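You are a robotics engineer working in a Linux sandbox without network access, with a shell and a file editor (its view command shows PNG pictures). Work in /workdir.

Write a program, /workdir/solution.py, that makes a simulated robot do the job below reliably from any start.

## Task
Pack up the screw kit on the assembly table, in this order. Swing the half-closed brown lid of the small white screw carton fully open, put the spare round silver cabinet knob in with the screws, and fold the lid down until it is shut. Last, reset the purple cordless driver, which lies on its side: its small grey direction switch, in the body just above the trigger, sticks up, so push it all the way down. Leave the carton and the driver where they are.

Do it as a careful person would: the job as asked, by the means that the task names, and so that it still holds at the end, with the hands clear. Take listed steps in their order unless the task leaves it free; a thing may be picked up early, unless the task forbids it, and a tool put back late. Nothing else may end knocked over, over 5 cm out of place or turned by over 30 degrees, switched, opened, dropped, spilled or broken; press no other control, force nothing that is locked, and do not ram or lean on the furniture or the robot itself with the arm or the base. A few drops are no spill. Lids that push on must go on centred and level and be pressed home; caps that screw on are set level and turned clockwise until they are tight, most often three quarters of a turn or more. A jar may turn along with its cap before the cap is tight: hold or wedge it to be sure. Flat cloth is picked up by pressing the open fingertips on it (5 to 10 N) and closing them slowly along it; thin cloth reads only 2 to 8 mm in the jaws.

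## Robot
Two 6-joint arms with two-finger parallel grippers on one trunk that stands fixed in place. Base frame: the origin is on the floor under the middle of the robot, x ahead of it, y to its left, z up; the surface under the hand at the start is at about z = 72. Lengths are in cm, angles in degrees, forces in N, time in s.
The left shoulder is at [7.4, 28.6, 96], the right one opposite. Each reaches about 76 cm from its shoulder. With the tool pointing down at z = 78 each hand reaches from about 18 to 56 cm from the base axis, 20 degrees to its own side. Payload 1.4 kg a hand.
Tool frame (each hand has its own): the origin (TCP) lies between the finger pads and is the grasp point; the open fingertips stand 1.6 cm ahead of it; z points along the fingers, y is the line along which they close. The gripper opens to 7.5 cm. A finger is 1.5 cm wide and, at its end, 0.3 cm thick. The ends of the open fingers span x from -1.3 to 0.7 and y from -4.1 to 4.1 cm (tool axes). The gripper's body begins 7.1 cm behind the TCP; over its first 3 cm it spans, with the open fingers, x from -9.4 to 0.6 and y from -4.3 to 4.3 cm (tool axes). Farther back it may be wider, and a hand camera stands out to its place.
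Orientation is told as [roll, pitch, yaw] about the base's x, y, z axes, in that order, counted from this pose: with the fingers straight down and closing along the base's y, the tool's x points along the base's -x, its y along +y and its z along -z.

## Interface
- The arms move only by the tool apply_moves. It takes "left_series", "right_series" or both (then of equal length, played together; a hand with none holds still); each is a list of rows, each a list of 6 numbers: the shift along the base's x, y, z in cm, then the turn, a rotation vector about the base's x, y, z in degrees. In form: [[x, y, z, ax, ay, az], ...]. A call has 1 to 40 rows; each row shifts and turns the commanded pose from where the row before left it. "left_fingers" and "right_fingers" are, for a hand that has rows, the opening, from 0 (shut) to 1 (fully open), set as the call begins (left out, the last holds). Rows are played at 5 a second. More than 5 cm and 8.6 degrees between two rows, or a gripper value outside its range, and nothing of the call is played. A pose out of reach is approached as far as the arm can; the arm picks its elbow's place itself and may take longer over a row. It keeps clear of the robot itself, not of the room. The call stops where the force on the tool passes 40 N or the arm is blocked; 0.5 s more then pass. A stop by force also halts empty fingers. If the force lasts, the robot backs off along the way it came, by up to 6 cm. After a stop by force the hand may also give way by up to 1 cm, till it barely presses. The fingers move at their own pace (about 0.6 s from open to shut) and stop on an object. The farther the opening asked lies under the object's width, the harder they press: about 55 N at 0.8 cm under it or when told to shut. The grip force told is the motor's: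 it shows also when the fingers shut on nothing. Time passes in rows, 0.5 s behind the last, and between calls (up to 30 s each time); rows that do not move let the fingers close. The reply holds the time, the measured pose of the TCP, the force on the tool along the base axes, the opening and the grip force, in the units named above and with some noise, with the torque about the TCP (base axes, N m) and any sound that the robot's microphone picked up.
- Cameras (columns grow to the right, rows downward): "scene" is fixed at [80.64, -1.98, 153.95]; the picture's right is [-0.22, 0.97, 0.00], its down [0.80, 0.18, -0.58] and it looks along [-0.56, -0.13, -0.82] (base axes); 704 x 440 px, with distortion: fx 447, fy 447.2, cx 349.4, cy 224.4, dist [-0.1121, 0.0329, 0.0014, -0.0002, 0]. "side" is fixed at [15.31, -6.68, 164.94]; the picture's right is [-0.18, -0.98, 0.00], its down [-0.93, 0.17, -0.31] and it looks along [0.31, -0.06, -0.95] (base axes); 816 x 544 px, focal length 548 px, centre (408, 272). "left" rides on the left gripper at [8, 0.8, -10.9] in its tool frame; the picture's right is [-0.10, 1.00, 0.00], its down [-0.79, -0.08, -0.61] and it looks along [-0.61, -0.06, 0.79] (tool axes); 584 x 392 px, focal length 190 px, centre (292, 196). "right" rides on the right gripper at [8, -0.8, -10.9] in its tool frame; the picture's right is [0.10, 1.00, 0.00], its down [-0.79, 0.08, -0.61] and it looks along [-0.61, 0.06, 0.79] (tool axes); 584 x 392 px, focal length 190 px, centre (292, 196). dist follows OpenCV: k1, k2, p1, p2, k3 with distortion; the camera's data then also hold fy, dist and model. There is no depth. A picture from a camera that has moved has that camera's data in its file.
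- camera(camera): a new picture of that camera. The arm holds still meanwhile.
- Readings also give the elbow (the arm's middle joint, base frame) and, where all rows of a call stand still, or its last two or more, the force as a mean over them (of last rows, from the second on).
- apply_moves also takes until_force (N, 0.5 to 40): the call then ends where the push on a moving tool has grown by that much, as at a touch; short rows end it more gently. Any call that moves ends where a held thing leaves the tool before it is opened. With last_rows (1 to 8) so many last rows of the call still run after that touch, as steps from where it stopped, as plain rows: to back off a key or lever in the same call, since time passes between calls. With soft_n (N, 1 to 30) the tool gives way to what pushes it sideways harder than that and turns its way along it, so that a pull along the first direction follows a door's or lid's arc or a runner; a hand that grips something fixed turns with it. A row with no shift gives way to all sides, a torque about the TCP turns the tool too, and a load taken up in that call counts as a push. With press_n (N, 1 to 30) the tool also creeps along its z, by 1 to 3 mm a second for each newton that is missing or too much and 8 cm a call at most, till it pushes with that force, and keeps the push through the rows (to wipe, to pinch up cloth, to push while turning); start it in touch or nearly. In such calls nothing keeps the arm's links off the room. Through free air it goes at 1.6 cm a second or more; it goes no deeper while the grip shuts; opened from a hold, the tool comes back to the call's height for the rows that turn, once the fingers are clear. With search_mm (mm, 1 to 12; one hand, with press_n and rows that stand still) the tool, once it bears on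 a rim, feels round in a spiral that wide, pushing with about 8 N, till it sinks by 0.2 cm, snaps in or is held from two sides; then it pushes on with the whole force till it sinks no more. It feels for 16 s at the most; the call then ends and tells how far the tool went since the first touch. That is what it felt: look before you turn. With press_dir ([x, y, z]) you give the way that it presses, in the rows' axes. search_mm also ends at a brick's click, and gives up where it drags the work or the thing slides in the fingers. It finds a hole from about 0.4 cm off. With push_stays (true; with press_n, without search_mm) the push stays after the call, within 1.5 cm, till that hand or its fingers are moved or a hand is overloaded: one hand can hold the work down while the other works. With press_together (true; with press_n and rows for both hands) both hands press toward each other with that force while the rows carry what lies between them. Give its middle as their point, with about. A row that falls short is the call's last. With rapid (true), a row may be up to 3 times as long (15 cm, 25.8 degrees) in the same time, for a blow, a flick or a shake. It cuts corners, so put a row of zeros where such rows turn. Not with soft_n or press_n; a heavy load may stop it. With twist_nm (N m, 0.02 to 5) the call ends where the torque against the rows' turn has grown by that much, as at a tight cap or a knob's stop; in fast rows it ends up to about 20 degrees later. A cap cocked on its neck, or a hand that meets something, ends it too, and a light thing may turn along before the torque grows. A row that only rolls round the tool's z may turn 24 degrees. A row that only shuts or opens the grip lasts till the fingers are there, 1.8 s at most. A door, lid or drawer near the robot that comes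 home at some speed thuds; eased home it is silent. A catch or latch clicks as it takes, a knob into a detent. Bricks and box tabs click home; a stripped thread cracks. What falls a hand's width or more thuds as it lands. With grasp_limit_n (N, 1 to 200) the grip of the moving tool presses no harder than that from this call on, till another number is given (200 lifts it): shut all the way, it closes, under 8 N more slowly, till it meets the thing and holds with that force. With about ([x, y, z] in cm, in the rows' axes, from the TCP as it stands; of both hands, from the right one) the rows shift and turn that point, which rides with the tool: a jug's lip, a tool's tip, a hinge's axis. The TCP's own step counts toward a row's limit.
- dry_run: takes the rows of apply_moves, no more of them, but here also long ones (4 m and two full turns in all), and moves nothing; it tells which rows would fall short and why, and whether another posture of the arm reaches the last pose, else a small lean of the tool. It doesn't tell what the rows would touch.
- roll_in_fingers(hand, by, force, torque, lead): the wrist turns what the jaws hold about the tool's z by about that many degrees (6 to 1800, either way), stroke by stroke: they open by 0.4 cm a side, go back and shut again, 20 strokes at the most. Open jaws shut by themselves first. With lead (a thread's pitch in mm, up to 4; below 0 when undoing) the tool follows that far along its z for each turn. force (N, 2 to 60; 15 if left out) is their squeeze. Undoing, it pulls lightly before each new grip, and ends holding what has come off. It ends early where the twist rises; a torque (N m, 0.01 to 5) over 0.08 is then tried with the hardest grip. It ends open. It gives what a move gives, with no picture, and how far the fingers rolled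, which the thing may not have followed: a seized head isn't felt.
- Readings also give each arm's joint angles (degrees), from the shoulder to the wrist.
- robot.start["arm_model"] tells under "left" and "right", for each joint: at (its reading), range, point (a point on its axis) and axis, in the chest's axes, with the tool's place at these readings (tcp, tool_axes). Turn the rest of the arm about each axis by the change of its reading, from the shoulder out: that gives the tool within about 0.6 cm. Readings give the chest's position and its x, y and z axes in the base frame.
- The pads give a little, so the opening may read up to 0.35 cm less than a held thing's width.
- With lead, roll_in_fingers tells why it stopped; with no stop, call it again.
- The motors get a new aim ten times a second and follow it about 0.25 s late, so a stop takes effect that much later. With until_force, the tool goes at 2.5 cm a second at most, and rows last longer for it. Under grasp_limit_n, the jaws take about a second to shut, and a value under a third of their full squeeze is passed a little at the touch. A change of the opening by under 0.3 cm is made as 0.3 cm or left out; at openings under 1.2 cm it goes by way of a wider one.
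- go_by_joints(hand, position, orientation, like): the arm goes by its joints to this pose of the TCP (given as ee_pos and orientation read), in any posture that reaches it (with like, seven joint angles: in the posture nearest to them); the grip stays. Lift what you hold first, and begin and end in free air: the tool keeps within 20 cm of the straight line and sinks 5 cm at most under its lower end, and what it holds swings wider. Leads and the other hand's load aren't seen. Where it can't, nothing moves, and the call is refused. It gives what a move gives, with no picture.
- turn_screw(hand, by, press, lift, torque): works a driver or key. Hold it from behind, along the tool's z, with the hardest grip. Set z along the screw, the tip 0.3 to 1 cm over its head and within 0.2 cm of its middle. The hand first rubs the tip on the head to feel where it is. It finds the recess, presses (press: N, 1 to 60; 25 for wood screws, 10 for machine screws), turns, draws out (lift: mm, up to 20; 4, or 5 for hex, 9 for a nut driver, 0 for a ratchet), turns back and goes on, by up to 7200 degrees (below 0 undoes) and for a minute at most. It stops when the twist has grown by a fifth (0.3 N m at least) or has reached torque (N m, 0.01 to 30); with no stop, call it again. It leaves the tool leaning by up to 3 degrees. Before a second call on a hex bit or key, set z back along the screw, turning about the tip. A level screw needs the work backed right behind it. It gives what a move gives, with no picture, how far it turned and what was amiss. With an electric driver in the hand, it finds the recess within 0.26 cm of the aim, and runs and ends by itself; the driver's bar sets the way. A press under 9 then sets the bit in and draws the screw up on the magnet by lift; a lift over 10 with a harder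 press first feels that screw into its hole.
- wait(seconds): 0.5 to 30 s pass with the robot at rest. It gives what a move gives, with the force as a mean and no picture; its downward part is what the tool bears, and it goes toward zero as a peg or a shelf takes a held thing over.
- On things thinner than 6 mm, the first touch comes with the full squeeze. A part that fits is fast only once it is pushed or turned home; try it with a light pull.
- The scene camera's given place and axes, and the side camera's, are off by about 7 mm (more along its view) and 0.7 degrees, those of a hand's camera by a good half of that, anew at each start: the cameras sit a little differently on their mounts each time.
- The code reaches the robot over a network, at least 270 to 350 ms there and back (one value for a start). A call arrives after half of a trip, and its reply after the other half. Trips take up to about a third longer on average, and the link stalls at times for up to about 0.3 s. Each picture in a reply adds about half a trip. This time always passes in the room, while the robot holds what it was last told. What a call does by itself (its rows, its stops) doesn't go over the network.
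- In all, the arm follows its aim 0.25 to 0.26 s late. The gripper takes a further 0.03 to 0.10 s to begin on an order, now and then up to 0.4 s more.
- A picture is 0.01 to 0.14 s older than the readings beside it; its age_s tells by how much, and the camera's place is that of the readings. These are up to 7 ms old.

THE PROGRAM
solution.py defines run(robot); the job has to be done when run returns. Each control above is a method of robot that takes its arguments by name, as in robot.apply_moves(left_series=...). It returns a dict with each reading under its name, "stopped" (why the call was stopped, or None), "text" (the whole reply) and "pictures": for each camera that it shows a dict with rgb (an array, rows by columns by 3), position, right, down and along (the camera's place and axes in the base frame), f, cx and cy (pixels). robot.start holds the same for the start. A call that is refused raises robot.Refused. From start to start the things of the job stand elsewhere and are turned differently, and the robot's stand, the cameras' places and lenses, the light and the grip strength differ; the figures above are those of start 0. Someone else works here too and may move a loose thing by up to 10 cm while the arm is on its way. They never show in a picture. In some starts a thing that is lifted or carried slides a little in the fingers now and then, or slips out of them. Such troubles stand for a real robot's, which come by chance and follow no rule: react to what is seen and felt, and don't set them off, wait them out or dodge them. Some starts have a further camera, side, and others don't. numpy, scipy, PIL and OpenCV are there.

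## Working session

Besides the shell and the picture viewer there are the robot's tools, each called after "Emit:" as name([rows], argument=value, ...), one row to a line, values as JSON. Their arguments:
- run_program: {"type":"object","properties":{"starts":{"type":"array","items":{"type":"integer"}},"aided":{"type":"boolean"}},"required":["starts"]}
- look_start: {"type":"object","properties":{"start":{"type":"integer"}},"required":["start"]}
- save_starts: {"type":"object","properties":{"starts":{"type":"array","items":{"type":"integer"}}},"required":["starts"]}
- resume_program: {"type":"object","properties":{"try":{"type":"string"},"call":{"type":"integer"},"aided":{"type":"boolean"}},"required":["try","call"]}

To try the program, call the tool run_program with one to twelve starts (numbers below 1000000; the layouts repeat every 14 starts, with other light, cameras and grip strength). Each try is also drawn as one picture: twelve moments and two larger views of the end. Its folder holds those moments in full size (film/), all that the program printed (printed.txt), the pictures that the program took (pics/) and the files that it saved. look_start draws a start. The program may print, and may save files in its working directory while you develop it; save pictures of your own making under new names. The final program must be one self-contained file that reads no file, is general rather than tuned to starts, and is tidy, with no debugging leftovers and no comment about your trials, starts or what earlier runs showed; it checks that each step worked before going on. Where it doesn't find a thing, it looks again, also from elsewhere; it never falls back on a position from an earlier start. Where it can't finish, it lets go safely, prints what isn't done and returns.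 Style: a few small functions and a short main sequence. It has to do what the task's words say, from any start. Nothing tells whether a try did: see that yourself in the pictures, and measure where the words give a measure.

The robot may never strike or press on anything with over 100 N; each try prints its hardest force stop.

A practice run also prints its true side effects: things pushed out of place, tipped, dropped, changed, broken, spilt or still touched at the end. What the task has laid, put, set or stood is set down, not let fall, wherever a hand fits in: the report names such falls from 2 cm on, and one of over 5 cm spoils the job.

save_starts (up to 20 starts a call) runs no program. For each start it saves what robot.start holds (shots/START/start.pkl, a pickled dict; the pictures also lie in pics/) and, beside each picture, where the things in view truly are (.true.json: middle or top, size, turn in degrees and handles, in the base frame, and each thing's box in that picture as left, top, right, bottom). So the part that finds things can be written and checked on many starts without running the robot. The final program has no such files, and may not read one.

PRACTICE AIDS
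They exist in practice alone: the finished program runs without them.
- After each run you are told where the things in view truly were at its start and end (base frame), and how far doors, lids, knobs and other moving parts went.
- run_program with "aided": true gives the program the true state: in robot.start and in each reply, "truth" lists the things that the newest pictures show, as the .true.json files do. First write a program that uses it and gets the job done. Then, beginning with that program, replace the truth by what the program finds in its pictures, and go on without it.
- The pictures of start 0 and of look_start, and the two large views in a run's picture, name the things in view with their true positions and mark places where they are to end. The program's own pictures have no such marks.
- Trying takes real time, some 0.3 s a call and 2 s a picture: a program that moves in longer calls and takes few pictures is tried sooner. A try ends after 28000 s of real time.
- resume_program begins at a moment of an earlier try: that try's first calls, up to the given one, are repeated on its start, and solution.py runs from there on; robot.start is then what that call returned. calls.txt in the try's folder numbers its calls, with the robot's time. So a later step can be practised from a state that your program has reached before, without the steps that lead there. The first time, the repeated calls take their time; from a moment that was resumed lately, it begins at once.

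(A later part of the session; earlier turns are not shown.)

Emit:
run_program(starts=[112,115,124], aided=true)

```text
start 112: the program ran to its end; ended at 70 s after 24 calls; force stops 0; side effects: stray knob is still touched; picture: runs/023_start112/film.png
truly, at the start (base frame, cm): carton lid middle [37.1, -11.3, 83.1], turned to 39.8 degrees (shut 0.0, open 170.0); cabinet knob middle [54.2, -2.0, 73.3], turned 173.0 degrees; open screw carton middle [37.0, -10.5, 75.7], turned -84.0 degrees; cordless driver direction switch middle [62.2, -16.0, 75.5], slid to 0.8 (shut 0.0, open 0.8); carcass screw middle [32.7, -11.9, 72.8], turned -77.0 degrees; carcass screw middle [37.3, -11.8, 72.8], turned -86.0 degrees; carcass screw middle [34.8, -9.8, 72.8], turned -78.0 degrees; carcass screw middle [39.0, -9.4, 72.8], turned -82.0 degrees; carcass screw middle [41.1, -8.7, 72.8], turned -78.0 degrees; battery pack middle [59.0, -29.8, 75.7], turned -18.0 degrees; cordless driver middle [63.4, -19.2, 75.2], turned -18.0 degrees; cordless driver trigger middle [64.4, -18.4, 75.1], slid to -0.0 (shut 0.0, open 0.8); battery release button middle [64.5, -31.8, 75.7], turned to -0.0 degrees (shut 0.0, open 10.0)
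truly, at the end (base frame, cm): carton lid middle [38.1, -20.9, 80.6], turned to 170.0 degrees (shut 0.0, open 170.0); cabinet knob middle [51.5, -4.7, 73.7], turned 152.0 degrees; open screw carton middle [37.0, -10.6, 75.7], turned -84.0 degrees; cordless driver direction switch middle [62.2, -16.0, 75.5], slid to 0.8 (shut 0.0, open 0.8); carcass screw middle [41.1, -8.8, 72.8], turned -78.0 degrees; carcass screw middle [39.0, -9.5, 72.8], turned -82.0 degrees; carcass screw middle [37.3, -11.9, 72.8], turned -86.0 degrees; carcass screw middle [34.8, -9.9, 72.8], turned -78.0 degrees; cordless driver middle [63.4, -19.2, 75.2], turned -18.0 degrees; cordless driver trigger middle [64.4, -18.4, 75.1], slid to -0.0 (shut 0.0, open 0.8); carcass screw middle [32.7, -12.0, 72.8], turned -77.0 degrees; battery pack middle [59.0, -29.8, 75.7], turned -18.0 degrees; cordless driver chuck middle [74.5, -16.5, 74.9], turned to -0.0 degrees (shut 0.0, open 360.0); battery release button middle [64.5, -31.8, 75.7], turned to -0.0 degrees (shut 0.0, open 10.0); driver bit middle [72.5, 12.5, 72.3], turned 138.0 degrees; tape measure middle [75.9, 21.1, 73.7], turned 130.0 degrees
truly, parts that move: carton lid turns from 0 (shut) to 170 (open) degrees: 39.8 at the start, 39.8 to 170 on the way, 170 at the end; cordless driver direction switch slides from 0 (shut) to 8 (open) mm: 8 at the start, 8 to 8 on the way, 8 at the end; cordless driver trigger slides from 0 (shut) to 8 (open) mm: -0 at the start, -0 to -0 on the way, -0 at the end; battery release button turns from 0 (shut) to 10 (open) degrees: -0 at the start, -0 to -0 on the way, -0 at the end; cordless driver chuck turns from 0 (shut) to 360 (open) degrees: -0 at the start, -0 to -0 on the way, -0 at the end
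pressed: picked 0 1.63 [54.82 -2.53 71.79 -4.17 -0.  ]
  STOP right stopped in row 17 (right hand): the arm was blocked; the commanded pose is now the measured one | []
TROUBLE the right hand was held up on its way

start 115: the program ran to its end; ended at 594 s after 137 calls; force stops 0; side effects: none; picture: runs/023_start115/film.png
truly, at the start (base frame, cm): carton lid middle [43.0, -12.1, 83.1], turned to 39.8 degrees (shut 0.0, open 170.0); cabinet knob middle [60.2, 17.1, 73.3], turned -13.0 degrees; open screw carton middle [42.9, -12.9, 75.7], turned 83.0 degrees; cordless driver direction switch middle [62.2, -16.0, 75.5], slid to 0.8 (shut 0.0, open 0.8); carcass screw middle [40.8, -13.5, 72.8], turned 85.0 degrees; carcass screw middle [44.9, -14.1, 72.8], turned 88.0 degrees; carcass screw middle [42.9, -11.5, 72.8], turned 81.0 degrees; carcass screw middle [47.4, -12.5, 72.8], turned 90.0 degrees; battery pack middle [59.0, -29.7, 75.7], turned -18.0 degrees; cordless driver middle [63.5, -19.2, 75.2], turned -18.0 degrees; battery release button middle [64.5, -31.7, 75.7], turned to -0.0 degrees (shut 0.0, open 10.0); cordless driver trigger middle [64.4, -18.3, 75.1], slid to -0.0 (shut 0.0, open 0.8)
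truly, at the end (base frame, cm): carton lid middle [44.3, -2.3, 80.6], turned to 170.0 degrees (shut 0.0, open 170.0); open screw carton middle [42.8, -12.6, 75.7], turned 82.0 degrees; cordless driver direction switch middle [62.2, -16.0, 75.5], slid to 0.8 (shut 0.0, open 0.8); tape measure middle [75.9, 21.1, 73.7], turned 130.0 degrees; driver bit middle [72.5, 12.5, 72.3], turned 138.0 degrees
truly, parts that move: carton lid turns from 0 (shut) to 170 (open) degrees: 39.8 at the start, 39.8 to 170 on the way, 170 at the end; cordless driver direction switch slides from 0 (shut) to 8 (open) mm: 8 at the start, 8 to 8 on the way, 8 at the end; battery release button turns from 0 (shut) to 10 (open) degrees: -0 at the start, -0 to -0 on the way, -0 at the end; cordless driver trigger slides from 0 (shut) to 8 (open) mm: -0 at the start, -0 to -0 on the way, -0 at the end; cordless driver chuck turns from 0 (shut) to 360 (open) degrees: -0 at the start, -0 to -0 on the way, -0 at the end
pressed: picked 0 1.67 [60.22 17.1  71.72  4.26  0.  ]
pressed: picked 1 1.12 [ 42.75  16.3   71.97 145.71 107.  ]
  #21 left knob NOT SEEN [1.   0.43 0.31]
  #22 scene knob NOT SEEN [1.   0.5  0.58]
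  #23 side knob NOT SEEN [1.   0.43 0.36]
  #24 right knob NOT SEEN [1.   0.41 0.64]
  #25 left driver NOT SEEN [0.18 0.41 0.86]
  #25 left knob NOT SEEN [0.76 0.6  0.32]
  #26 right knob NOT SEEN [0.98 0.49 0.25]
  #27 left carton NOT SEEN [0.08 0.16 0.  ]
  #27 left driver NOT SEEN [0.12 0.18 0.  ]
  #27 left knob NOT SEEN [0.74 0.58 0.  ]
  #28 right knob NOT SEEN [0.8  0.61 0.47]
  #29 left knob NOT SEEN [1.   0.41 0.3 ]
  #31 right knob NOT SEEN [1.   0.43 0.31]
  ROUTE -1.122968387422504
  #32 scene knob NOT SEEN [1.   0.5  0.44]
  #34 left knob NOT SEEN [0.78 0.51 0.27]
  #35 scene knob NOT SEEN [1.   0.52 0.55]
  #36 side knob NOT SEEN [1.   0.43 0.43]
  #37 right knob NOT SEEN [1.   0.4  0.62]
  #38 left driver NOT SEEN [0.24 0.25 0.21]
  #38 left knob NOT SEEN [0.87 0.52 0.3 ]
  #39 right knob NOT SEEN [0.83 0.55 0.22]
  #40 left carton NOT SEEN [0.07 0.18 0.  ]
  #40 left driver NOT SEEN [0.09 0.21 0.  ]
  #40 left knob NOT SEEN [0.73 0.58 0.  ]
  #41 right knob NOT SEEN [0.79 0.6  0.39]
  #42 left knob NOT SEEN [0.75 0.59 0.54]
  #43 left knob NOT SEEN [0.64 0.58 0.33]
  #44 right driver NOT SEEN [0.23 0.34 0.71]
TROUBLE no hand can take the knob

start 124: the program ran to its end; ended at 502 s after 132 calls; force stops 0; side effects: stray knob was dropped, not set down; cabinet knob was let fall 9 cm into its place; picture: runs/023_start124/film.png
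truly, at the start (base frame, cm): carton lid middle [38.0, 5.3, 83.1], turned to 39.8 degrees (shut 0.0, open 170.0); cabinet knob middle [59.6, 10.5, 73.3], turned 102.0 degrees; open screw carton middle [37.5, 5.9, 75.7], turned -47.0 degrees; cordless driver direction switch middle [62.2, -16.0, 75.5], slid to 0.8 (shut 0.0, open 0.8); carcass screw middle [38.4, 7.9, 72.8], turned -45.0 degrees; carcass screw middle [39.7, 9.8, 72.8], turned -41.0 degrees; carcass screw middle [35.3, 5.2, 72.8], turned -41.0 degrees; carcass screw middle [38.5, 5.1, 72.8], turned -49.0 degrees; carcass screw middle [34.9, 2.3, 72.8], turned -40.0 degrees; battery pack middle [59.0, -29.7, 75.7], turned -18.0 degrees; cordless driver middle [63.5, -19.2, 75.2], turned -18.0 degrees; cordless driver trigger middle [64.4, -18.3, 75.1], slid to -0.0 (shut 0.0, open 0.8)
truly, at the end (base frame, cm): carton lid middle [44.5, -1.9, 80.6], turned to 170.0 degrees (shut 0.0, open 170.0); cabinet knob middle [65.9, 4.1, 73.3], turned 129.0 degrees; open screw carton middle [37.6, 5.9, 75.7], turned -48.0 degrees; cordless driver direction switch middle [62.2, -16.0, 75.5], slid to 0.8 (shut 0.0, open 0.8); carcass screw middle [34.9, 2.3, 72.8], turned -41.0 degrees; carcass screw middle [35.4, 5.2, 72.8], turned -42.0 degrees; carcass screw middle [38.6, 5.0, 72.8], turned -50.0 degrees; carcass screw middle [38.5, 7.9, 72.8], turned -46.0 degrees; carcass screw middle [39.9, 9.7, 72.8], turned -42.0 degrees; cordless driver middle [63.5, -19.2, 75.2], turned -18.0 degrees; cordless driver trigger middle [64.4, -18.3, 75.1], slid to -0.0 (shut 0.0, open 0.8); battery pack middle [59.0, -29.7, 75.7], turned -18.0 degrees
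truly, parts that move: carton lid turns from 0 (shut) to 170 (open) degrees: 39.8 at the start, 39.8 to 170 on the way, 170 at the end; cordless driver direction switch slides from 0 (shut) to 8 (open) mm: 8 at the start, 8 to 8 on the way, 8 at the end; cordless driver trigger slides from 0 (shut) to 8 (open) mm: -0 at the start, -0 to -0 on the way, -0 at the end; cordless driver chuck turns from 0 (shut) to 360 (open) degrees: -0 at the start, -0 to -0 on the way, -0 at the end; battery release button turns from 0 (shut) to 10 (open) degrees: -0 at the start, -0 to -0 on the way, -0 at the end
pressed: picked 0 1.69 [65.26 11.89 72.03  1.56  0.  ]
pressed: picked 1 2.91 [ 42.68  18.62  71.94 207.88 107.  ]
pressed: picked 2 1.66 [60.26 19.49 71.82  0.22  0.  ]
pressed: picked 3 1.64 [58.47  3.44 72.   -0.12  0.  ]
```

```bash
cd /workdir && wc -l src/*.py && cat build.sh && cat src/a_geom.py src/b_model.py src/c_arm.py
```

```text
   49 src/a_geom.py
  123 src/b_model.py
  219 src/c_arm.py
  178 src/d_see.py
   45 src/e_eyes.py
  147 src/f_things.py
  148 src/g_bench.py
  381 src/h_steps.py
  171 src/t_dbg.py
 1461 total
#!/bin/sh
cd /workdir
if [ "$1" = final ]; then cat src/[a-s]_*.py > solution.py; else cat src/[a-t]_*.py > solution.py; fi
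python3 -c "import solution" && wc -l solution.py
"""Pack up the screw kit: open the carton, put the knob in, shut the lid, reset the driver's switch.

Lengths are in cm and angles in degrees. Things are modelled as convex parts, which serve both to
find them in the pictures and to keep the hands clear of them.
"""
import copy
from collections import namedtuple
from itertools import product

import cv2
import numpy as np
from scipy import ndimage
from scipy.optimize import least_squares
from scipy.spatial import ConvexHull
from scipy.spatial.transform import Rotation

TABLE = 72.0
X, Y, Z = np.eye(3)
DOWN = np.diag([-1.0, 1.0, -1.0])


class Trouble(Exception):
    """A step cannot go on as planned."""


def turn(vector):
    """Rotation matrices of rotation vectors."""
    vector = np.asarray(vector, float)
    matrices = Rotation.from_rotvec(vector.reshape(-1, 3), degrees=True).as_matrix()
    return matrices.reshape(vector.shape + (3,))


def about(axis, angle):
    return turn(np.asarray(angle, float)[..., None] * axis)


def polar(angle):
    """The sine and the cosine of an angle."""
    return np.sin(np.radians(angle)), np.cos(np.radians(angle))


def norm(vectors):
    return np.linalg.norm(vectors, axis=-1)


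def grid(*axes):
    return np.array(list(product(*axes)), float)


# ---------------------------------------------------------------- shapes

class Part:
    """A convex solid of one colour."""

    def __init__(self, name, colour, corners):
        self.name, self.colour, self.corners = name, colour, np.asarray(corners, float)
        self.planes = np.unique(ConvexHull(self.corners).equations.round(4), axis=0)

    def placed(self, rotation, shift):
        part = copy.copy(self)
        normals = self.planes[:, :3] @ rotation.T
        part.corners = self.corners @ rotation.T + shift
        part.planes = np.c_[normals, self.planes[:, 3] - normals @ shift]
        return part

    def distance(self, points):
        return (points @ self.planes[:, :3].T + self.planes[:, 3]).max(-1)

    def entry(self, eye, rays):
        """At what multiple of each ray from the eye the solid begins; infinity for a miss."""
        slope = rays @ self.planes[:, :3].T + 1e-12
        crossing = -(self.planes[:, :3] @ eye + self.planes[:, 3]) / slope
        enter = np.where(slope < 0, crossing, 0).max(-1)
        leave = np.where(slope > 0, crossing, np.inf).min(-1)
        return np.where(enter < leave, enter, np.inf)


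def lathe(axis, centre, *profile):
    """Corners of a round solid from its (place along the axis, radius) pairs."""
    ring = about(axis, np.arange(0, 360, 18)) @ np.roll(axis, 1)
    return np.concatenate([centre + at * axis + radius * ring for at, radius in profile])


def block(xs, ys, zs, bevel):
    """Corners of a box with bevelled edges."""
    x, y, z = np.add([xs, ys, zs], [bevel, -bevel])
    return np.r_[grid(xs, y, z), grid(x, ys, z), grid(x, y, zs)]


def section(y, left, right, half, bevel=0.27):
    """Corners of a bevelled cross-section at some y."""
    return np.r_[grid((left, right), [y], (bevel - half, half - bevel)),
                 grid((left + bevel, right - bevel), [y], (-half, half))]


def moved(parts, rotation, shift):
    return [part.placed(rotation, np.asarray(shift, float)) for part in parts]


HINGE = np.array([-4.98, 0.0, 7.66])
LID_OPEN = 170.0
FLAP_RADIUS = 10.1
BOX = [Part("wall", "white", grid((4.82, 5), (-6, 6), (0, 7.5))),
       Part("wall", "white", grid((-5, -4.82), (-6, 6), (0, 7.5))),
       Part("wall", "white", grid((-5, 5), (5.82, 6), (0, 7.5))),
       Part("wall", "white", grid((-5, 5), (-6, -5.82), (0, 7.5))),
       Part("floor", "dark", grid((-4.82, 4.82), (-5.82, 5.82), (0, 0.1)))]
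LID = [Part("lid", "brown", grid((0, 10.04), (-6, 6), (-0.02, 0.02))),
       Part("flap", "white", grid((10.01, 10.13), (-5.5, 5.5), (-1.96, 0)))]
KNOB = [Part("head", "steel", lathe(Z, 0, (0, 1.0), (0.15, 1.48), (0.35, 1.6), (0.85, 1.4), (1.5, 0.57))),
        Part("stem", "steel", lathe(Z, 0, (1.5, 0.57), (2.6, 0.57))),
        Part("flange", "steel", lathe(Z, 0, (2.6, 0.9), (2.7, 0.9)))]
# The driver's origin is the switch's middle; its x runs along the bit and its y toward the motor.
DRIVER = [Part("motor", "purple", lathe(X, 3.39 * Y, (-4.41, 2.26), (-3.05, 2.88), (6.44, 2.88), (7.65, 2.33))),
          Part("cap", "white", lathe(X, 3.39 * Y, (-5.56, 2.24), (-4.41, 2.24))),
          Part("collar", "purple", lathe(X, 3.39 * Y, (8.02, 2.4), (9.92, 1.95))),
          Part("chuck", "dark", lathe(X, 3.39 * Y, (9.92, 1.19), (12.9, 0.8))),
          Part("neck", "white", np.r_[section(1.6, -2.64, 1.61, 1.55), section(-2.52, -1.94, 1.68, 1.45)]),
          Part("handle", "white", np.r_[section(-2.52, -1.94, 1.68, 1.45), section(-9.4, -2.86, 0.86, 1.4)]),
          Part("trigger", "steel", block((1.44, 3.57), (-2.69, -0.31), (-0.82, 0.82), 0.2)),
          Part("foot", "purple", block((-3.94, 6.05), (-11.24, -9.4), (-3, 3), 0.4)),
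          Part("rail", "purple", grid((-3.66, 5.59), (-12.02, -11.24), (-3, 3))),
          Part("battery", "white", block((-4.32, 6.68), (-16.47, -12.02), (-3.6, 3.6), 0.5))]
SWITCH_FLUSH = np.array([0, 0.07, 4.72])
SWITCH_TRAVEL = 0.8
FURNITURE = [Part("table", None, grid((0, 150), (-150, 150), (0, TABLE))),
             Part("chest", None, grid((-10, 16), (-45, 45), (0, 88)))]


def stand(parts, pose):
    """The parts of a thing at pose = (x, y, z, yaw, state); z is the table's height under it."""
    return moved(parts, about(Z, pose[3]), pose[:3])


def on_thing(pose, points):
    """Base coordinates of points given in a thing's own frame."""
    return np.asarray(points, float) @ about(Z, pose[3]).T + pose[:3]


def carton_parts(pose):
    """The carton's x runs from the hinge to the front, and its state is the lid's angle."""
    return stand(BOX + moved(LID, about(Y, -pose[4]), HINGE), pose)


def knob_parts(pose):
    """The knob's state is how far its stem leans from upright toward its x."""
    parts = moved(moved(KNOB, np.eye(3), -Z), about(Y, pose[4]), 0 * Z)
    return stand(moved(parts, np.eye(3), -Z * min(part.corners[:, 2].min() for part in parts)), pose)


def driver_parts(pose):
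    """The driver's state is how far its switch sticks up."""
    switch = Part("switch", "steel", lathe(Z, 0, (1.5, 0.44), (1.62 + pose[4], 0.44)))
    return stand(moved(DRIVER + [switch], about(X, -2.4), 3.1 * Z), pose)


def on_arc(carton, radius, angle, along=0.0):
    """Points at some distance and angle from the carton's hinge."""
    sin, cos = polar(angle)
    return on_thing(carton, HINGE + np.stack(np.broadcast_arrays(radius * cos, along, radius * sin), -1))


def middle_of(parts):
    corners = np.concatenate([part.corners for part in parts])
    return (corners.min(0) + corners.max(0)) / 2


def hidden(point, eyes, parts):
    """From which of the eyes the parts hide a point."""
    return np.min([part.entry(point, eyes - point) for part in parts], axis=0) < 1


# ---------------------------------------------------------------- arms

SHOULDER_OUT, SHOULDER_UP, UPPER_ARM, FOREARM, WRIST_LINK = 2.0, 96.0, 26.39, 25.23, 7.41
WRIST_TO_TIP = np.array([4.42, 0.0, 18.22])
TCP_TO_TIP = 1.6
OPENING = 7.5
INWARD = 0.3
# Azimuth, shoulder, elbow bend, wrist pitch, wrist yaw and roll. A straight elbow misreads forces.
JOINT_LOW = np.array([-110, -60, 18, -74, -80, -118])
JOINT_HIGH = np.array([110, 118, 150, 101.7, 80, 118])

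# Balls (x, y, z, radius) that fill the hand, from the tip of the shut fingers, in tool axes.
FINGER = np.array([(0.4, 0.1, -0.2, 0.2), (-0.5, 0.1, -0.2, 0.2), (0.3, 0.25, -1.5, 0.35),
                   (-1.6, 0.25, -1.5, 0.35), (0.2, 0.45, -3, 0.5), (-1.4, 0.45, -3, 0.5),
                   (-3, 0.45, -3, 0.5), (0, 0.9, -4.8, 0.8), (-2.2, 0.9, -4.8, 0.8),
                   (-4.4, 0.9, -4.8, 0.8), (-0.3, 1.5, -6.5, 1.1), (-3.3, 1.5, -6.5, 1.1),
                   (-6, 1.5, -6.5, 1.1), (-8.8, 1.3, -7.4, 1.1), (-0.3, 2.3, -8.2, 1.1),
                   (-4.5, 2.3, -8.2, 1.1), (-8.8, 2.3, -8.2, 1.1)])
BODY = np.r_[grid((-8.2, -4.5, -0.8), (-3.6, 0, 3.6), [-10.2], [1.6]),
             grid((1, 3, 5), [0], [-13.8], [1]),
             [(8.6, 0, -13.7, 2.5), (-4.5, 0, -14.5, 3.3), (-4.5, 0, -20, 5), (-4.5, 0, -26, 5)]]


CAMERA = np.array([8.0, 0.0, -12.5])
LOAD = np.array([(0, 0, 0.2, 2.0)])


def balls(gap, behind=0.0):
    """The hand with its fingers at some gap, from some way behind the tip on."""
    finger = FINGER + [0, gap / 2, 0, 0]
    hand = np.r_[finger, finger * [1, -1, 1, 1], BODY]
    return hand[-hand[:, 2] >= behind]


def clearance(tips, axes, hand, parts):
    """The least room between the parts and the hand's balls, for each pose."""
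    points = tips[..., None, :] + hand[:, :3] @ np.swapaxes(axes, -1, -2)
    return np.min([(part.distance(points) - hand[:, 3]).min(-1) for part in parts], axis=0)


def lowest_corner(axes):
    """From the tip of the shut fingers to where they first meet something level."""
    corners = grid((-0.55, 0.55), (-0.15, 0.15), [0]) @ np.swapaxes(axes, -1, -2)
    weights = np.exp(-corners[..., 2:] / 0.15)
    return (corners * weights).sum(-2) / weights.sum(-2)


def angle_between(first, second):
    return np.degrees(np.arccos(np.clip(((first * second).sum((-1, -2)) - 1) / 2, -1, 1)))


def slant(directions):
    """The angle between directions and straight down."""
    return np.degrees(np.arctan2(norm(directions[..., :2]), -directions[..., 2]))


def wrist_axes(azimuth, tilt, yaw, roll):
    """Tool axes for a tool that leans outward by tilt, sideways by yaw, and is then rolled."""
    return about(Z, azimuth) @ about(Y, -tilt) @ about(X, yaw) @ about(Z, roll) @ DOWN


def steps(poses, shift, swing):
    """Cut the straight ways between (tip, axes) poses into short steps."""
    result = []
    for (tip0, axes0), (tip1, axes1) in zip(poses, poses[1:]):
        spin = Rotation.from_matrix(axes1 @ axes0.T).as_rotvec(degrees=True)
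        count = int(max(norm(tip1 - tip0) / shift, norm(spin) / swing) + 0.999) or 1
        result += [(tip0 + (tip1 - tip0) * part, turn(spin * part) @ axes0)
                   for part in np.arange(1, count + 1) / count]
    return result


class Arm:
    """One arm. Its poses are (tip, axes): the point between the fingertips, and the tool's axes."""

    def __init__(self, robot, name):
        self.robot, self.name, self.reading = robot, name, robot.start
        first_joint = robot.start["arm_model"][name]["point"][0]
        self.base = np.add(first_joint, robot.start["chest position"]) * [1, 1, 0]
        self.side = np.sign(self.base[1])
        self.held = None  # The middle of what the fingers hold, in tool axes from the tip.

    @property
    def loaded(self):
        return self.held is not None

    def read(self, what):
        return np.array(self.reading[f"{self.name}_{what}"], float)

    @property
    def pose(self):
        axes = Rotation.from_euler("xyz", self.read("orientation"), degrees=True).as_matrix() @ DOWN
        return self.read("ee_pos") + TCP_TO_TIP * axes[:, 2], axes

    @property
    def gap(self):
        return float(self.read("finger_gap"))

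    def azimuth(self, point):
        return np.degrees(np.arctan2(point[..., 1] - self.base[1], point[..., 0] - self.base[0]))

    def joints(self, tips, axes):
        """Inverse kinematics; the elbow's bend comes out negative where a pose is too far."""
        wrist = tips - axes @ WRIST_TO_TIP
        azimuth = self.azimuth(wrist)
        local = about(Z, -azimuth) @ axes @ DOWN
        tilt = np.degrees(np.arctan2(-local[..., 0, 2], local[..., 2, 2]))
        yaw = np.degrees(np.arcsin(np.clip(-local[..., 1, 2], -1, 1)))
        roll = np.degrees(np.arctan2(local[..., 1, 0], local[..., 1, 1]))
        sin, cos = polar(tilt)
        out = norm((wrist - self.base)[..., :2]) - SHOULDER_OUT - WRIST_LINK * sin
        up = wrist[..., 2] - SHOULDER_UP + WRIST_LINK * cos
        cosine = (out ** 2 + up ** 2 - UPPER_ARM ** 2 - FOREARM ** 2) / (2 * UPPER_ARM * FOREARM)
        bend = np.degrees(np.arccos(np.clip(cosine, -1, 1))) - 100 * np.maximum(cosine - 1, 0)
        sin, cos = polar(bend)
        shoulder = np.degrees(np.arctan2(out, up) - np.arctan2(FOREARM * sin, UPPER_ARM + FOREARM * cos))
        return np.stack([azimuth, shoulder, bend, 180 - tilt - shoulder - bend, yaw, roll], -1)

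    def forward(self, joints):
        azimuth, shoulder, bend, pitch, yaw, roll = np.moveaxis(joints, -1, 0)
        sin, cos = polar(np.stack([shoulder, shoulder + bend, shoulder + bend + pitch], -1))
        links = [UPPER_ARM, FOREARM, WRIST_LINK]
        out, up = SHOULDER_OUT + sin @ links, SHOULDER_UP + cos @ links
        wrist = self.base + out[..., None] * (about(Z, azimuth) @ X) + up[..., None] * Z
        axes = wrist_axes(azimuth, 180 - shoulder - bend - pitch, yaw, roll)
        return wrist + axes @ WRIST_TO_TIP, axes

    def slack(self, tips, axes):
        """How many degrees the joints keep from their ends at these poses."""
        joints = self.joints(tips, axes)
        return np.minimum(joints - JOINT_LOW, JOINT_HIGH - joints).min(-1)

    def attitudes(self, point):
        """A spread of tool axes with which this arm might work at a point."""
        tilt, yaw, roll = grid(range(-30, 71, 5), range(-60, 61, 10), range(-120, 121, 10)).T
        return wrist_axes(np.full_like(tilt, self.azimuth(point)), tilt, yaw, roll)

    def play(self, poses, gap=None, rest=0, **options):
        """Play a row for each pose, and some rows at rest. Tells whether nothing stopped the hand.

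        The rows count from where the hand is read to be, which makes up for the arm's sag.
        """
        rows = []
        for (tip0, axes0), (tip1, axes1) in zip([self.pose] + poses, poses):
            shift = tip1 - tip0 - TCP_TO_TIP * (axes1 - axes0)[:, 2]
            rows.append([*shift, *Rotation.from_matrix(axes1 @ axes0.T).as_rotvec(degrees=True)])
        rows = np.array(rows + [[0] * 6] * rest, float).tolist()
        if gap is not None:
            options[f"{self.name}_fingers"] = float(np.clip(gap / OPENING, 0, 1))
        for first in range(0, len(rows), 40):
            self.reading = self.robot.apply_moves(**{f"{self.name}_series": rows[first:first + 40]}, **options)
            if self.reading["stopped"]:
                return False
        return True

    def move(self, poses, step=1.5, **options):
        """Go straight from pose to pose."""
        return self.play(steps([self.pose] + list(poses), step, min(4 * step, 7)), **options)

    def settle(self, goal, tolerance=0.2, tries=4):
        """Close in on a pose in free air."""
        for _ in range(tries):
            if norm(goal[0] - self.pose[0]) > tolerance and not self.move([goal], 1, rest=1):
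                raise Trouble(f"the {self.name} hand was stopped")
        if norm(goal[0] - self.pose[0]) > tolerance + 0.8:
            raise Trouble(f"the {self.name} hand does not get to its place")

    def withdraw(self, *shifts):
        """Draw back by some shifts in turn, however hard the hand was pressing."""
        for shift in shifts:
            tip, axes = self.pose
            self.settle((tip + shift, axes), 1.0)

    def bear_down(self, goal, force):
        """Sink toward a pose in short steps that keep over it, and press there with some force."""
        tip, axes = goal
        for height in (3.5, 2.6, 2.0, 1.5, 1.1, 0.8):
            self.move([(tip + height * Z, axes)], 0.4, rest=1)
        # The soft joints turn a push straight down into one that also slides outward.
        inward = about(Z, self.azimuth(tip)) @ X * -INWARD
        self.play([], rest=20, press_n=force, press_dir=(inward - Z).tolist())

    def grip(self, gap, force=40):
        self.play([], gap=gap, rest=5, grasp_limit_n=force)

    def route(self, goal, hand, parts):
        """Poses that lead to the goal by the joints, lifted over the parts as far as needed."""
        first, last = self.joints(*self.pose), self.joints(*goal)
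        part = np.linspace(0, 1, 81)[:, None]
        raised = np.minimum(1, 5 * np.minimum(part, 1 - part))
        best = (-np.inf, None)
        for lift, fold, wait in product((0, 6, 12, 20, 30, 45), (0, 25, -12), (0, 0.15)):
            across = np.clip((part - wait) / (1 - 2 * wait), 0, 1)
            joints = first + (last - first) * across + raised * [0, -lift - fold / 2, fold, 0, 0, 0]
            tips, axes = self.forward(np.clip(joints, JOINT_LOW + 3 * raised, JOINT_HIGH - 3 * raised))
            room = clearance(tips, axes, hand, parts)
            wanted = np.min([room[end] + 0.3 * norm(tips - tips[end]) for end in (0, -1)], axis=0)
            score = min((room - np.minimum(wanted, 3)).min(), -0.2) - (lift + abs(fold) / 2 + 10 * wait) / 100
            if score > best[0]:
                best = score, list(zip(tips, axes))
        self.route_score = best[0]
        return best[1]

    def travel(self, goal, parts, gap=None):
        """Go through the air to the goal."""
        hand = np.r_[balls(max(self.gap, gap or 0)), LOAD[:self.loaded]]
        poses, kept = self.route(goal, hand, parts), [self.pose]
        for pose, after in zip(poses[1:], poses[2:]):
            if len(steps([kept[-1], after], 3, 7)) > 1 or np.abs(self.joints(*after) - self.joints(*kept[-1])).max() > 7:
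                kept.append(pose)
        if not self.play(steps(kept + [goal], 3, 7), gap, rest=2) or norm(self.pose[0] - goal[0]) > 4:
            raise Trouble(f"the {self.name} hand was held up on its way")

    def park(self, parts):
        goal = self.forward(np.array([self.side * 80, -10, 95, 80, 0, 0.0]))
        if norm(self.pose[0] - goal[0]) > 4:
            self.travel(goal, parts, None if self.loaded else OPENING)
```

```bash
cd /workdir && cat src/d_see.py src/e_eyes.py
```

```text
# ---------------------------------------------------------------- pictures

# Bounds on lightness, warmth and purpleness: logarithms, counted from the table's own colour.
COLOURS = {"table": [(-1.3, 0.7), (-0.1, 0.1), (-0.06, 0.07)],
           "brown": [(-1.2, 0.5), (0.1, 0.4), (-0.07, 0.07)],
           "white": [(-1.2, 9), (-9, -0.1), (-0.04, 0.13)],
           "steel": [(-1.4, 9), (-9, -0.08), (-0.04, 0.13)],
           "purple": [(-9, 9), (-0.7, -0.05), (0.15, 0.6)],
           "dark": [(-9, -0.4), (-9, 9), (-9, 9)]}
SOFTNESS = np.array([0.2, 0.06, 0.03])
WORK_AREA = grid(range(35, 76, 2), range(-30, 31, 2), [TABLE])


def sample(image, pixels):
    """An image's values at pixels given in an array of shape (rows, columns, 2)."""
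    return cv2.remap(image, pixels.astype(np.float32), None, cv2.INTER_LINEAR)


class View:
    """One picture with its camera. Errors of the camera's pose are turns about the pivot."""

    def __init__(self, picture):
        self.eye = np.array(picture["position"], float)
        self.axes = Rotation.from_matrix(np.transpose([picture[key] for key in ("right", "down", "along")])).as_matrix()
        self.focal = np.array([picture["f"], picture.get("fy", picture["f"])], float)
        self.centre = np.array([picture["cx"], picture["cy"]]) - 0.5
        self.distortion = picture.get("dist", np.zeros(5))
        self.pivot, self.wobble = self.eye, 0.7
        self.rgb = picture["rgb"]
        red, green, blue = np.log(self.rgb.astype(np.float32) + 8).transpose(2, 0, 1)
        burnt_out = self.rgb[..., 0] > 250
        red = np.where(burnt_out, np.maximum(red, blue + 1.4 * (green - blue)), red)
        self.shades = np.dstack([(red + green + blue) / 3, red - blue, (red + blue) / 2 - green])
        self.free = np.ones(self.rgb.shape[:2], np.float32)

    def project(self, points):
        local = (points - self.eye) @ self.axes
        x, y = np.moveaxis(local[..., :2] / np.maximum(local[..., 2:], 0.1), -1, 0)
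        k1, k2, p1, p2, k3 = self.distortion
        square = np.minimum(x * x + y * y, 2)
        gain = 1 + square * (k1 + square * (k2 + square * k3)) + 2 * (p1 * y + p2 * x)
        return np.stack([x * gain + p2 * square, y * gain + p1 * square], -1) * self.focal + self.centre

    def turned(self, spin):
        view, rotation = copy.copy(self), turn(spin)
        view.axes, view.eye = rotation @ self.axes, self.pivot + rotation @ (self.eye - self.pivot)
        return view

    def shows(self, pixels):
        return sample(self.free, pixels[None])[0] > 0.99

    def on_work_area(self, image):
        pixels = self.project(WORK_AREA)
        return sample(image, pixels[None])[0][self.shows(pixels)]

    def table_colour(self):
        """The commonest warm colour where the work area is."""
        shades = self.on_work_area(self.shades)
        shades = shades[shades[:, 0] > np.median(shades[:, 0]) - 0.3]
        return np.median(shades[shades[:, 1] > np.percentile(shades[:, 1], 75) - 0.12], axis=0)

    def sort_colours(self, table):
        """For each colour, a map from -1 (surely not) to 1 (surely), with 0 where the view is blocked."""
        shades = cv2.GaussianBlur(self.shades, (0, 0), 0.8) - table
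        spots = self.on_work_area(shades)
        bare = spots[(np.abs(spots[:, 1:]) < 0.08).all(1), 0]
        shades[..., 0] -= np.percentile(bare, 60) if len(bare) > 20 else 0
        self.colours = {}
        for name, bounds in COLOURS.items():
            low, high = np.transpose(bounds)
            margin = (np.minimum(shades - low, high - shades) / SOFTNESS).min(-1)
            self.colours[name] = (np.clip(margin, -1, 1) * self.free).astype(np.float32)
        # Steel that mirrors the table looks like shaded table, so shade does not speak against steel.
        self.colours["steel"] = np.maximum(self.colours["steel"], np.minimum(self.colours["dark"], 0))


def patches(view, parts, cells=26):
    """Points that cover the parts as the view sees them, and a rim round them, with their colours."""
    corners = np.concatenate([part.corners for part in parts])
    middle = middle_of(parts)
    across = np.linalg.svd([middle - view.eye])[2][1:]
    reach = 1.15 * np.abs((corners - middle) @ across.T).max() + 0.5
    rays = middle - view.eye + grid(*[np.linspace(-reach, reach, cells)] * 2) @ across
    depths = np.array([part.entry(view.eye, rays) for part in parts])
    hit = np.isfinite(depths.min(0))
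    kept = ndimage.binary_dilation(hit.reshape(cells, cells), iterations=2).ravel()
    points = view.eye + rays * np.where(hit, depths.min(0), 1)[:, None]
    colours = np.where(hit, np.array([part.colour for part in parts])[depths.argmin(0)], "table")
    return points[kept], colours[kept]


def colour_scores(view, parts, shifts):
    """How well the picture's colours agree with the parts, from -1 to 1, for each shift of them."""
    points, colours = patches(view, parts)
    pixels = view.project(points + shifts[:, None])
    return sum(sample(view.colours[name], pixels[:, colours == name]).sum(1) for name in set(colours)) / len(points)


def best_match(view, shape, poses, reach, count=7, lifts=(0,)):
    """The best by colour of some poses, each shifted about on the table, as (score, pose)."""
    shifts = grid(*[np.linspace(-reach, reach, count)] * 2, lifts)
    scores = np.array([colour_scores(view, shape(pose), shifts) for pose in poses]) - 0.06 * np.abs(shifts[:, 2])
    which, shift = np.unravel_index(scores.argmax(), scores.shape)
    return scores.max(), poses[which] + np.r_[shifts[shift], 0, 0]


def blobs(view, colour, height, size, count):
    """The clearest spots of one colour and about one size at some height."""
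    places = grid(np.arange(20, 90, 0.5), np.arange(-50, 50, 0.5), [height]).reshape(140, 200, 3)
    plan = np.maximum(sample(view.colours[colour], view.project(places)), 0)
    response = ndimage.gaussian_filter(plan, size / 2) - 0.8 * ndimage.gaussian_filter(plan, size * 1.2)
    peaks = (response == ndimage.maximum_filter(response, int(2 * size))) & (response > 0.1)
    return places[peaks][np.argsort(-response[peaks])[:count]]


def outline(view, parts, spacing=4):
    """Points on the parts' visible outlines, each as two corners and a share of the way between."""
    corners = np.concatenate([part.corners for part in parts])
    pixels, offset, found = view.project(corners), 0, []
    for part in parts:
        ring = offset + cv2.convexHull(np.float32(pixels[offset:offset + len(part.corners)]), returnPoints=False)[:, 0]
        offset += len(part.corners)
        lengths = np.r_[0, np.cumsum(norm(pixels[np.roll(ring, -1)] - pixels[ring]))]
        places = np.interp(np.arange(spacing / 2, min(lengths[-1], 2000), spacing), lengths, np.arange(len(lengths)))
        found += [(ring[int(at)], ring[(int(at) + 1) % len(ring)], at % 1) for at in places]
    first, second, share = np.reshape(found, (-1, 3)).T
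    first, second = first.astype(int), second.astype(int)
    rays = corners[first] + share[:, None] * (corners[second] - corners[first]) - view.eye
    blocked = np.min([part.entry(view.eye, rays) for part in parts], axis=0) < 1 - 0.4 / norm(rays)
    seen = ~blocked & view.shows(view.project(rays + view.eye))
    return first[seen], second[seen], share[seen, None]


def edge_offsets(view, pixels, normals, reach):
    """For each pixel, how far along its normal the likeliest edge lies, and how clear it is."""
    along = np.arange(-reach - 1, reach + 1.1, 0.25)
    line = pixels[:, None] + along[:, None] * normals[:, None]
    beside = (normals[:, ::-1] * [1, -1])[:, None]
    profile = sum(sample(view.shades, line + step * beside) for step in (-1.5, 0, 1.5)) / 3
    slope = 4 * norm(ndimage.gaussian_filter1d(profile, 3, axis=1, order=1) * [1, 1.5, 2])
    peaks = (slope == ndimage.maximum_filter1d(slope, 3, axis=1)) & (np.abs(along) <= reach)
    strength = np.clip((slope - 0.01) / 0.05, 0, 1) * peaks
    best = (strength * np.exp(-0.7 * (along / reach) ** 2)).argmax(1)
    return along[best], strength[np.arange(len(best)), best]


def fit_edges(view, shape, pose, spread, reaches=(7, 5, 4, 3, 2, 2)):
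    """Fit a thing's outlines to the picture's edges, letting the camera turn a little as well.

    Returns the pose, the turned view and the share of the outlines that found an edge.
    """
    spread = np.r_[spread, [view.wobble] * 3]
    change = np.eye(8)[2] * (pose[2] - TABLE) / spread
    pose = np.r_[pose[:2], TABLE, pose[3:]]
    for reach in reaches:
        first, second, share = outline(view.turned(change[5:] * spread[5:]), shape(pose + (change * spread)[:5]))
        if len(share) < 8:
            return pose, view, 0.0

        def pixels(change, ahead=0.0):
            corners = np.concatenate([part.corners for part in shape(pose + (change * spread)[:5])])
            points = corners[first] + (share + ahead) * (corners[second] - corners[first])
            return view.turned(change[5:] * spread[5:]).project(points)

        here = pixels(change)
        normals = (pixels(change, 0.01) - here)[:, ::-1] * [1, -1]
        normals /= norm(normals)[:, None] + 1e-12
        offsets, strength = edge_offsets(view, here, normals, reach)
        slopes = np.array([((pixels(change + 0.01 * unit) - here) * normals).sum(1) * 100 for unit in np.eye(8)]).T
        step = np.zeros(8)
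        for _ in range(5):
            weights = strength / (1 + (3 * (offsets - slopes @ step) / reach) ** 2) / 1.5 ** 2
            step = np.linalg.solve(slopes.T * weights @ slopes + np.eye(8), slopes.T * weights @ offsets - change)
        change += step
    support = np.mean(np.minimum(2 * strength, 1) * (np.abs(offsets - slopes @ step) < 1))
    return pose + (change * spread)[:5], view.turned(change[5:] * spread[5:]), support


class HandCamera:
    """The camera on a hand, with what has been learnt of how it really sits and points."""

    def __init__(self, arm):
        self.arm, self.brightest, self.shift = arm, 0, np.zeros(3)
        self.twist, self.learnt = np.eye(3), False

    def calibrate(self, view, tip, axes):
        """Find the open fingertips, dark against the brightest that has been seen behind them."""
        self.brightest = np.maximum(self.brightest, view.shades[..., 0])
        apexes = tip + grid([0.7], (-3.9, 3.9), [0]) @ axes.T
        seen = []
        for column, row in view.project(apexes).astype(int):
            window = self.brightest[row - 20:row + 25, column - 20:column + 21]
            finger, ground = np.percentile(window, [3, 70])
            spots = ndimage.label(window < np.log((np.exp(finger) + np.exp(ground)) / 2))[0]
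            rows, columns = np.nonzero(spots == np.argmax(np.bincount(spots[-1], weights=spots[-1] > 0)))
            if ground - finger < 0.7 or rows.min() == 0:
                return
            seen.append([column - 20 + columns[rows <= rows.min() + 1].mean(), row - 20 + rows.min() - 0.5])
        fit = least_squares(lambda shift: np.r_[(view.project(apexes - axes @ shift) - seen).ravel(), shift / 0.4],
                            np.zeros(3))
        if fit.cost < 15:
            self.shift = fit.x

    def correct(self, view):
        """Set a fresh view's camera right, and blank out the fingers in it."""
        (tip, axes), gap = self.arm.pose, self.arm.gap
        if gap > OPENING - 0.2:
            self.calibrate(view, tip, axes)
        view.eye = view.eye + axes @ self.shift
        for finger in np.split(balls(gap)[:2 * len(FINGER)], 2):
            rim = finger[:, None, :3] + (finger[:, None, 3:] + 0.35) * np.r_[np.eye(3), -np.eye(3)]
            pixels = view.project(tip + rim.reshape(-1, 3) @ axes.T)
            cv2.fillConvexPoly(view.free, cv2.convexHull(pixels.astype(np.int32)), 0)
        view.free[int(view.project(tip + axes @ [0.7, 0, -5.5])[1]):] = 0
        if self.arm.loaded:
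            cv2.circle(view.free, view.project(tip + axes @ LOAD[0, :3]).astype(int).tolist(), int(view.focal[0] / 6), 0, -1)
        view.pivot, view.wobble = tip, 2.0 if self.learnt else 3.0
        return view.turned(Rotation.from_matrix(self.twist).as_rotvec(degrees=True))

    def learn(self, view, fitted):
        self.twist, self.learnt = fitted.axes @ view.axes.T @ self.twist, True
```

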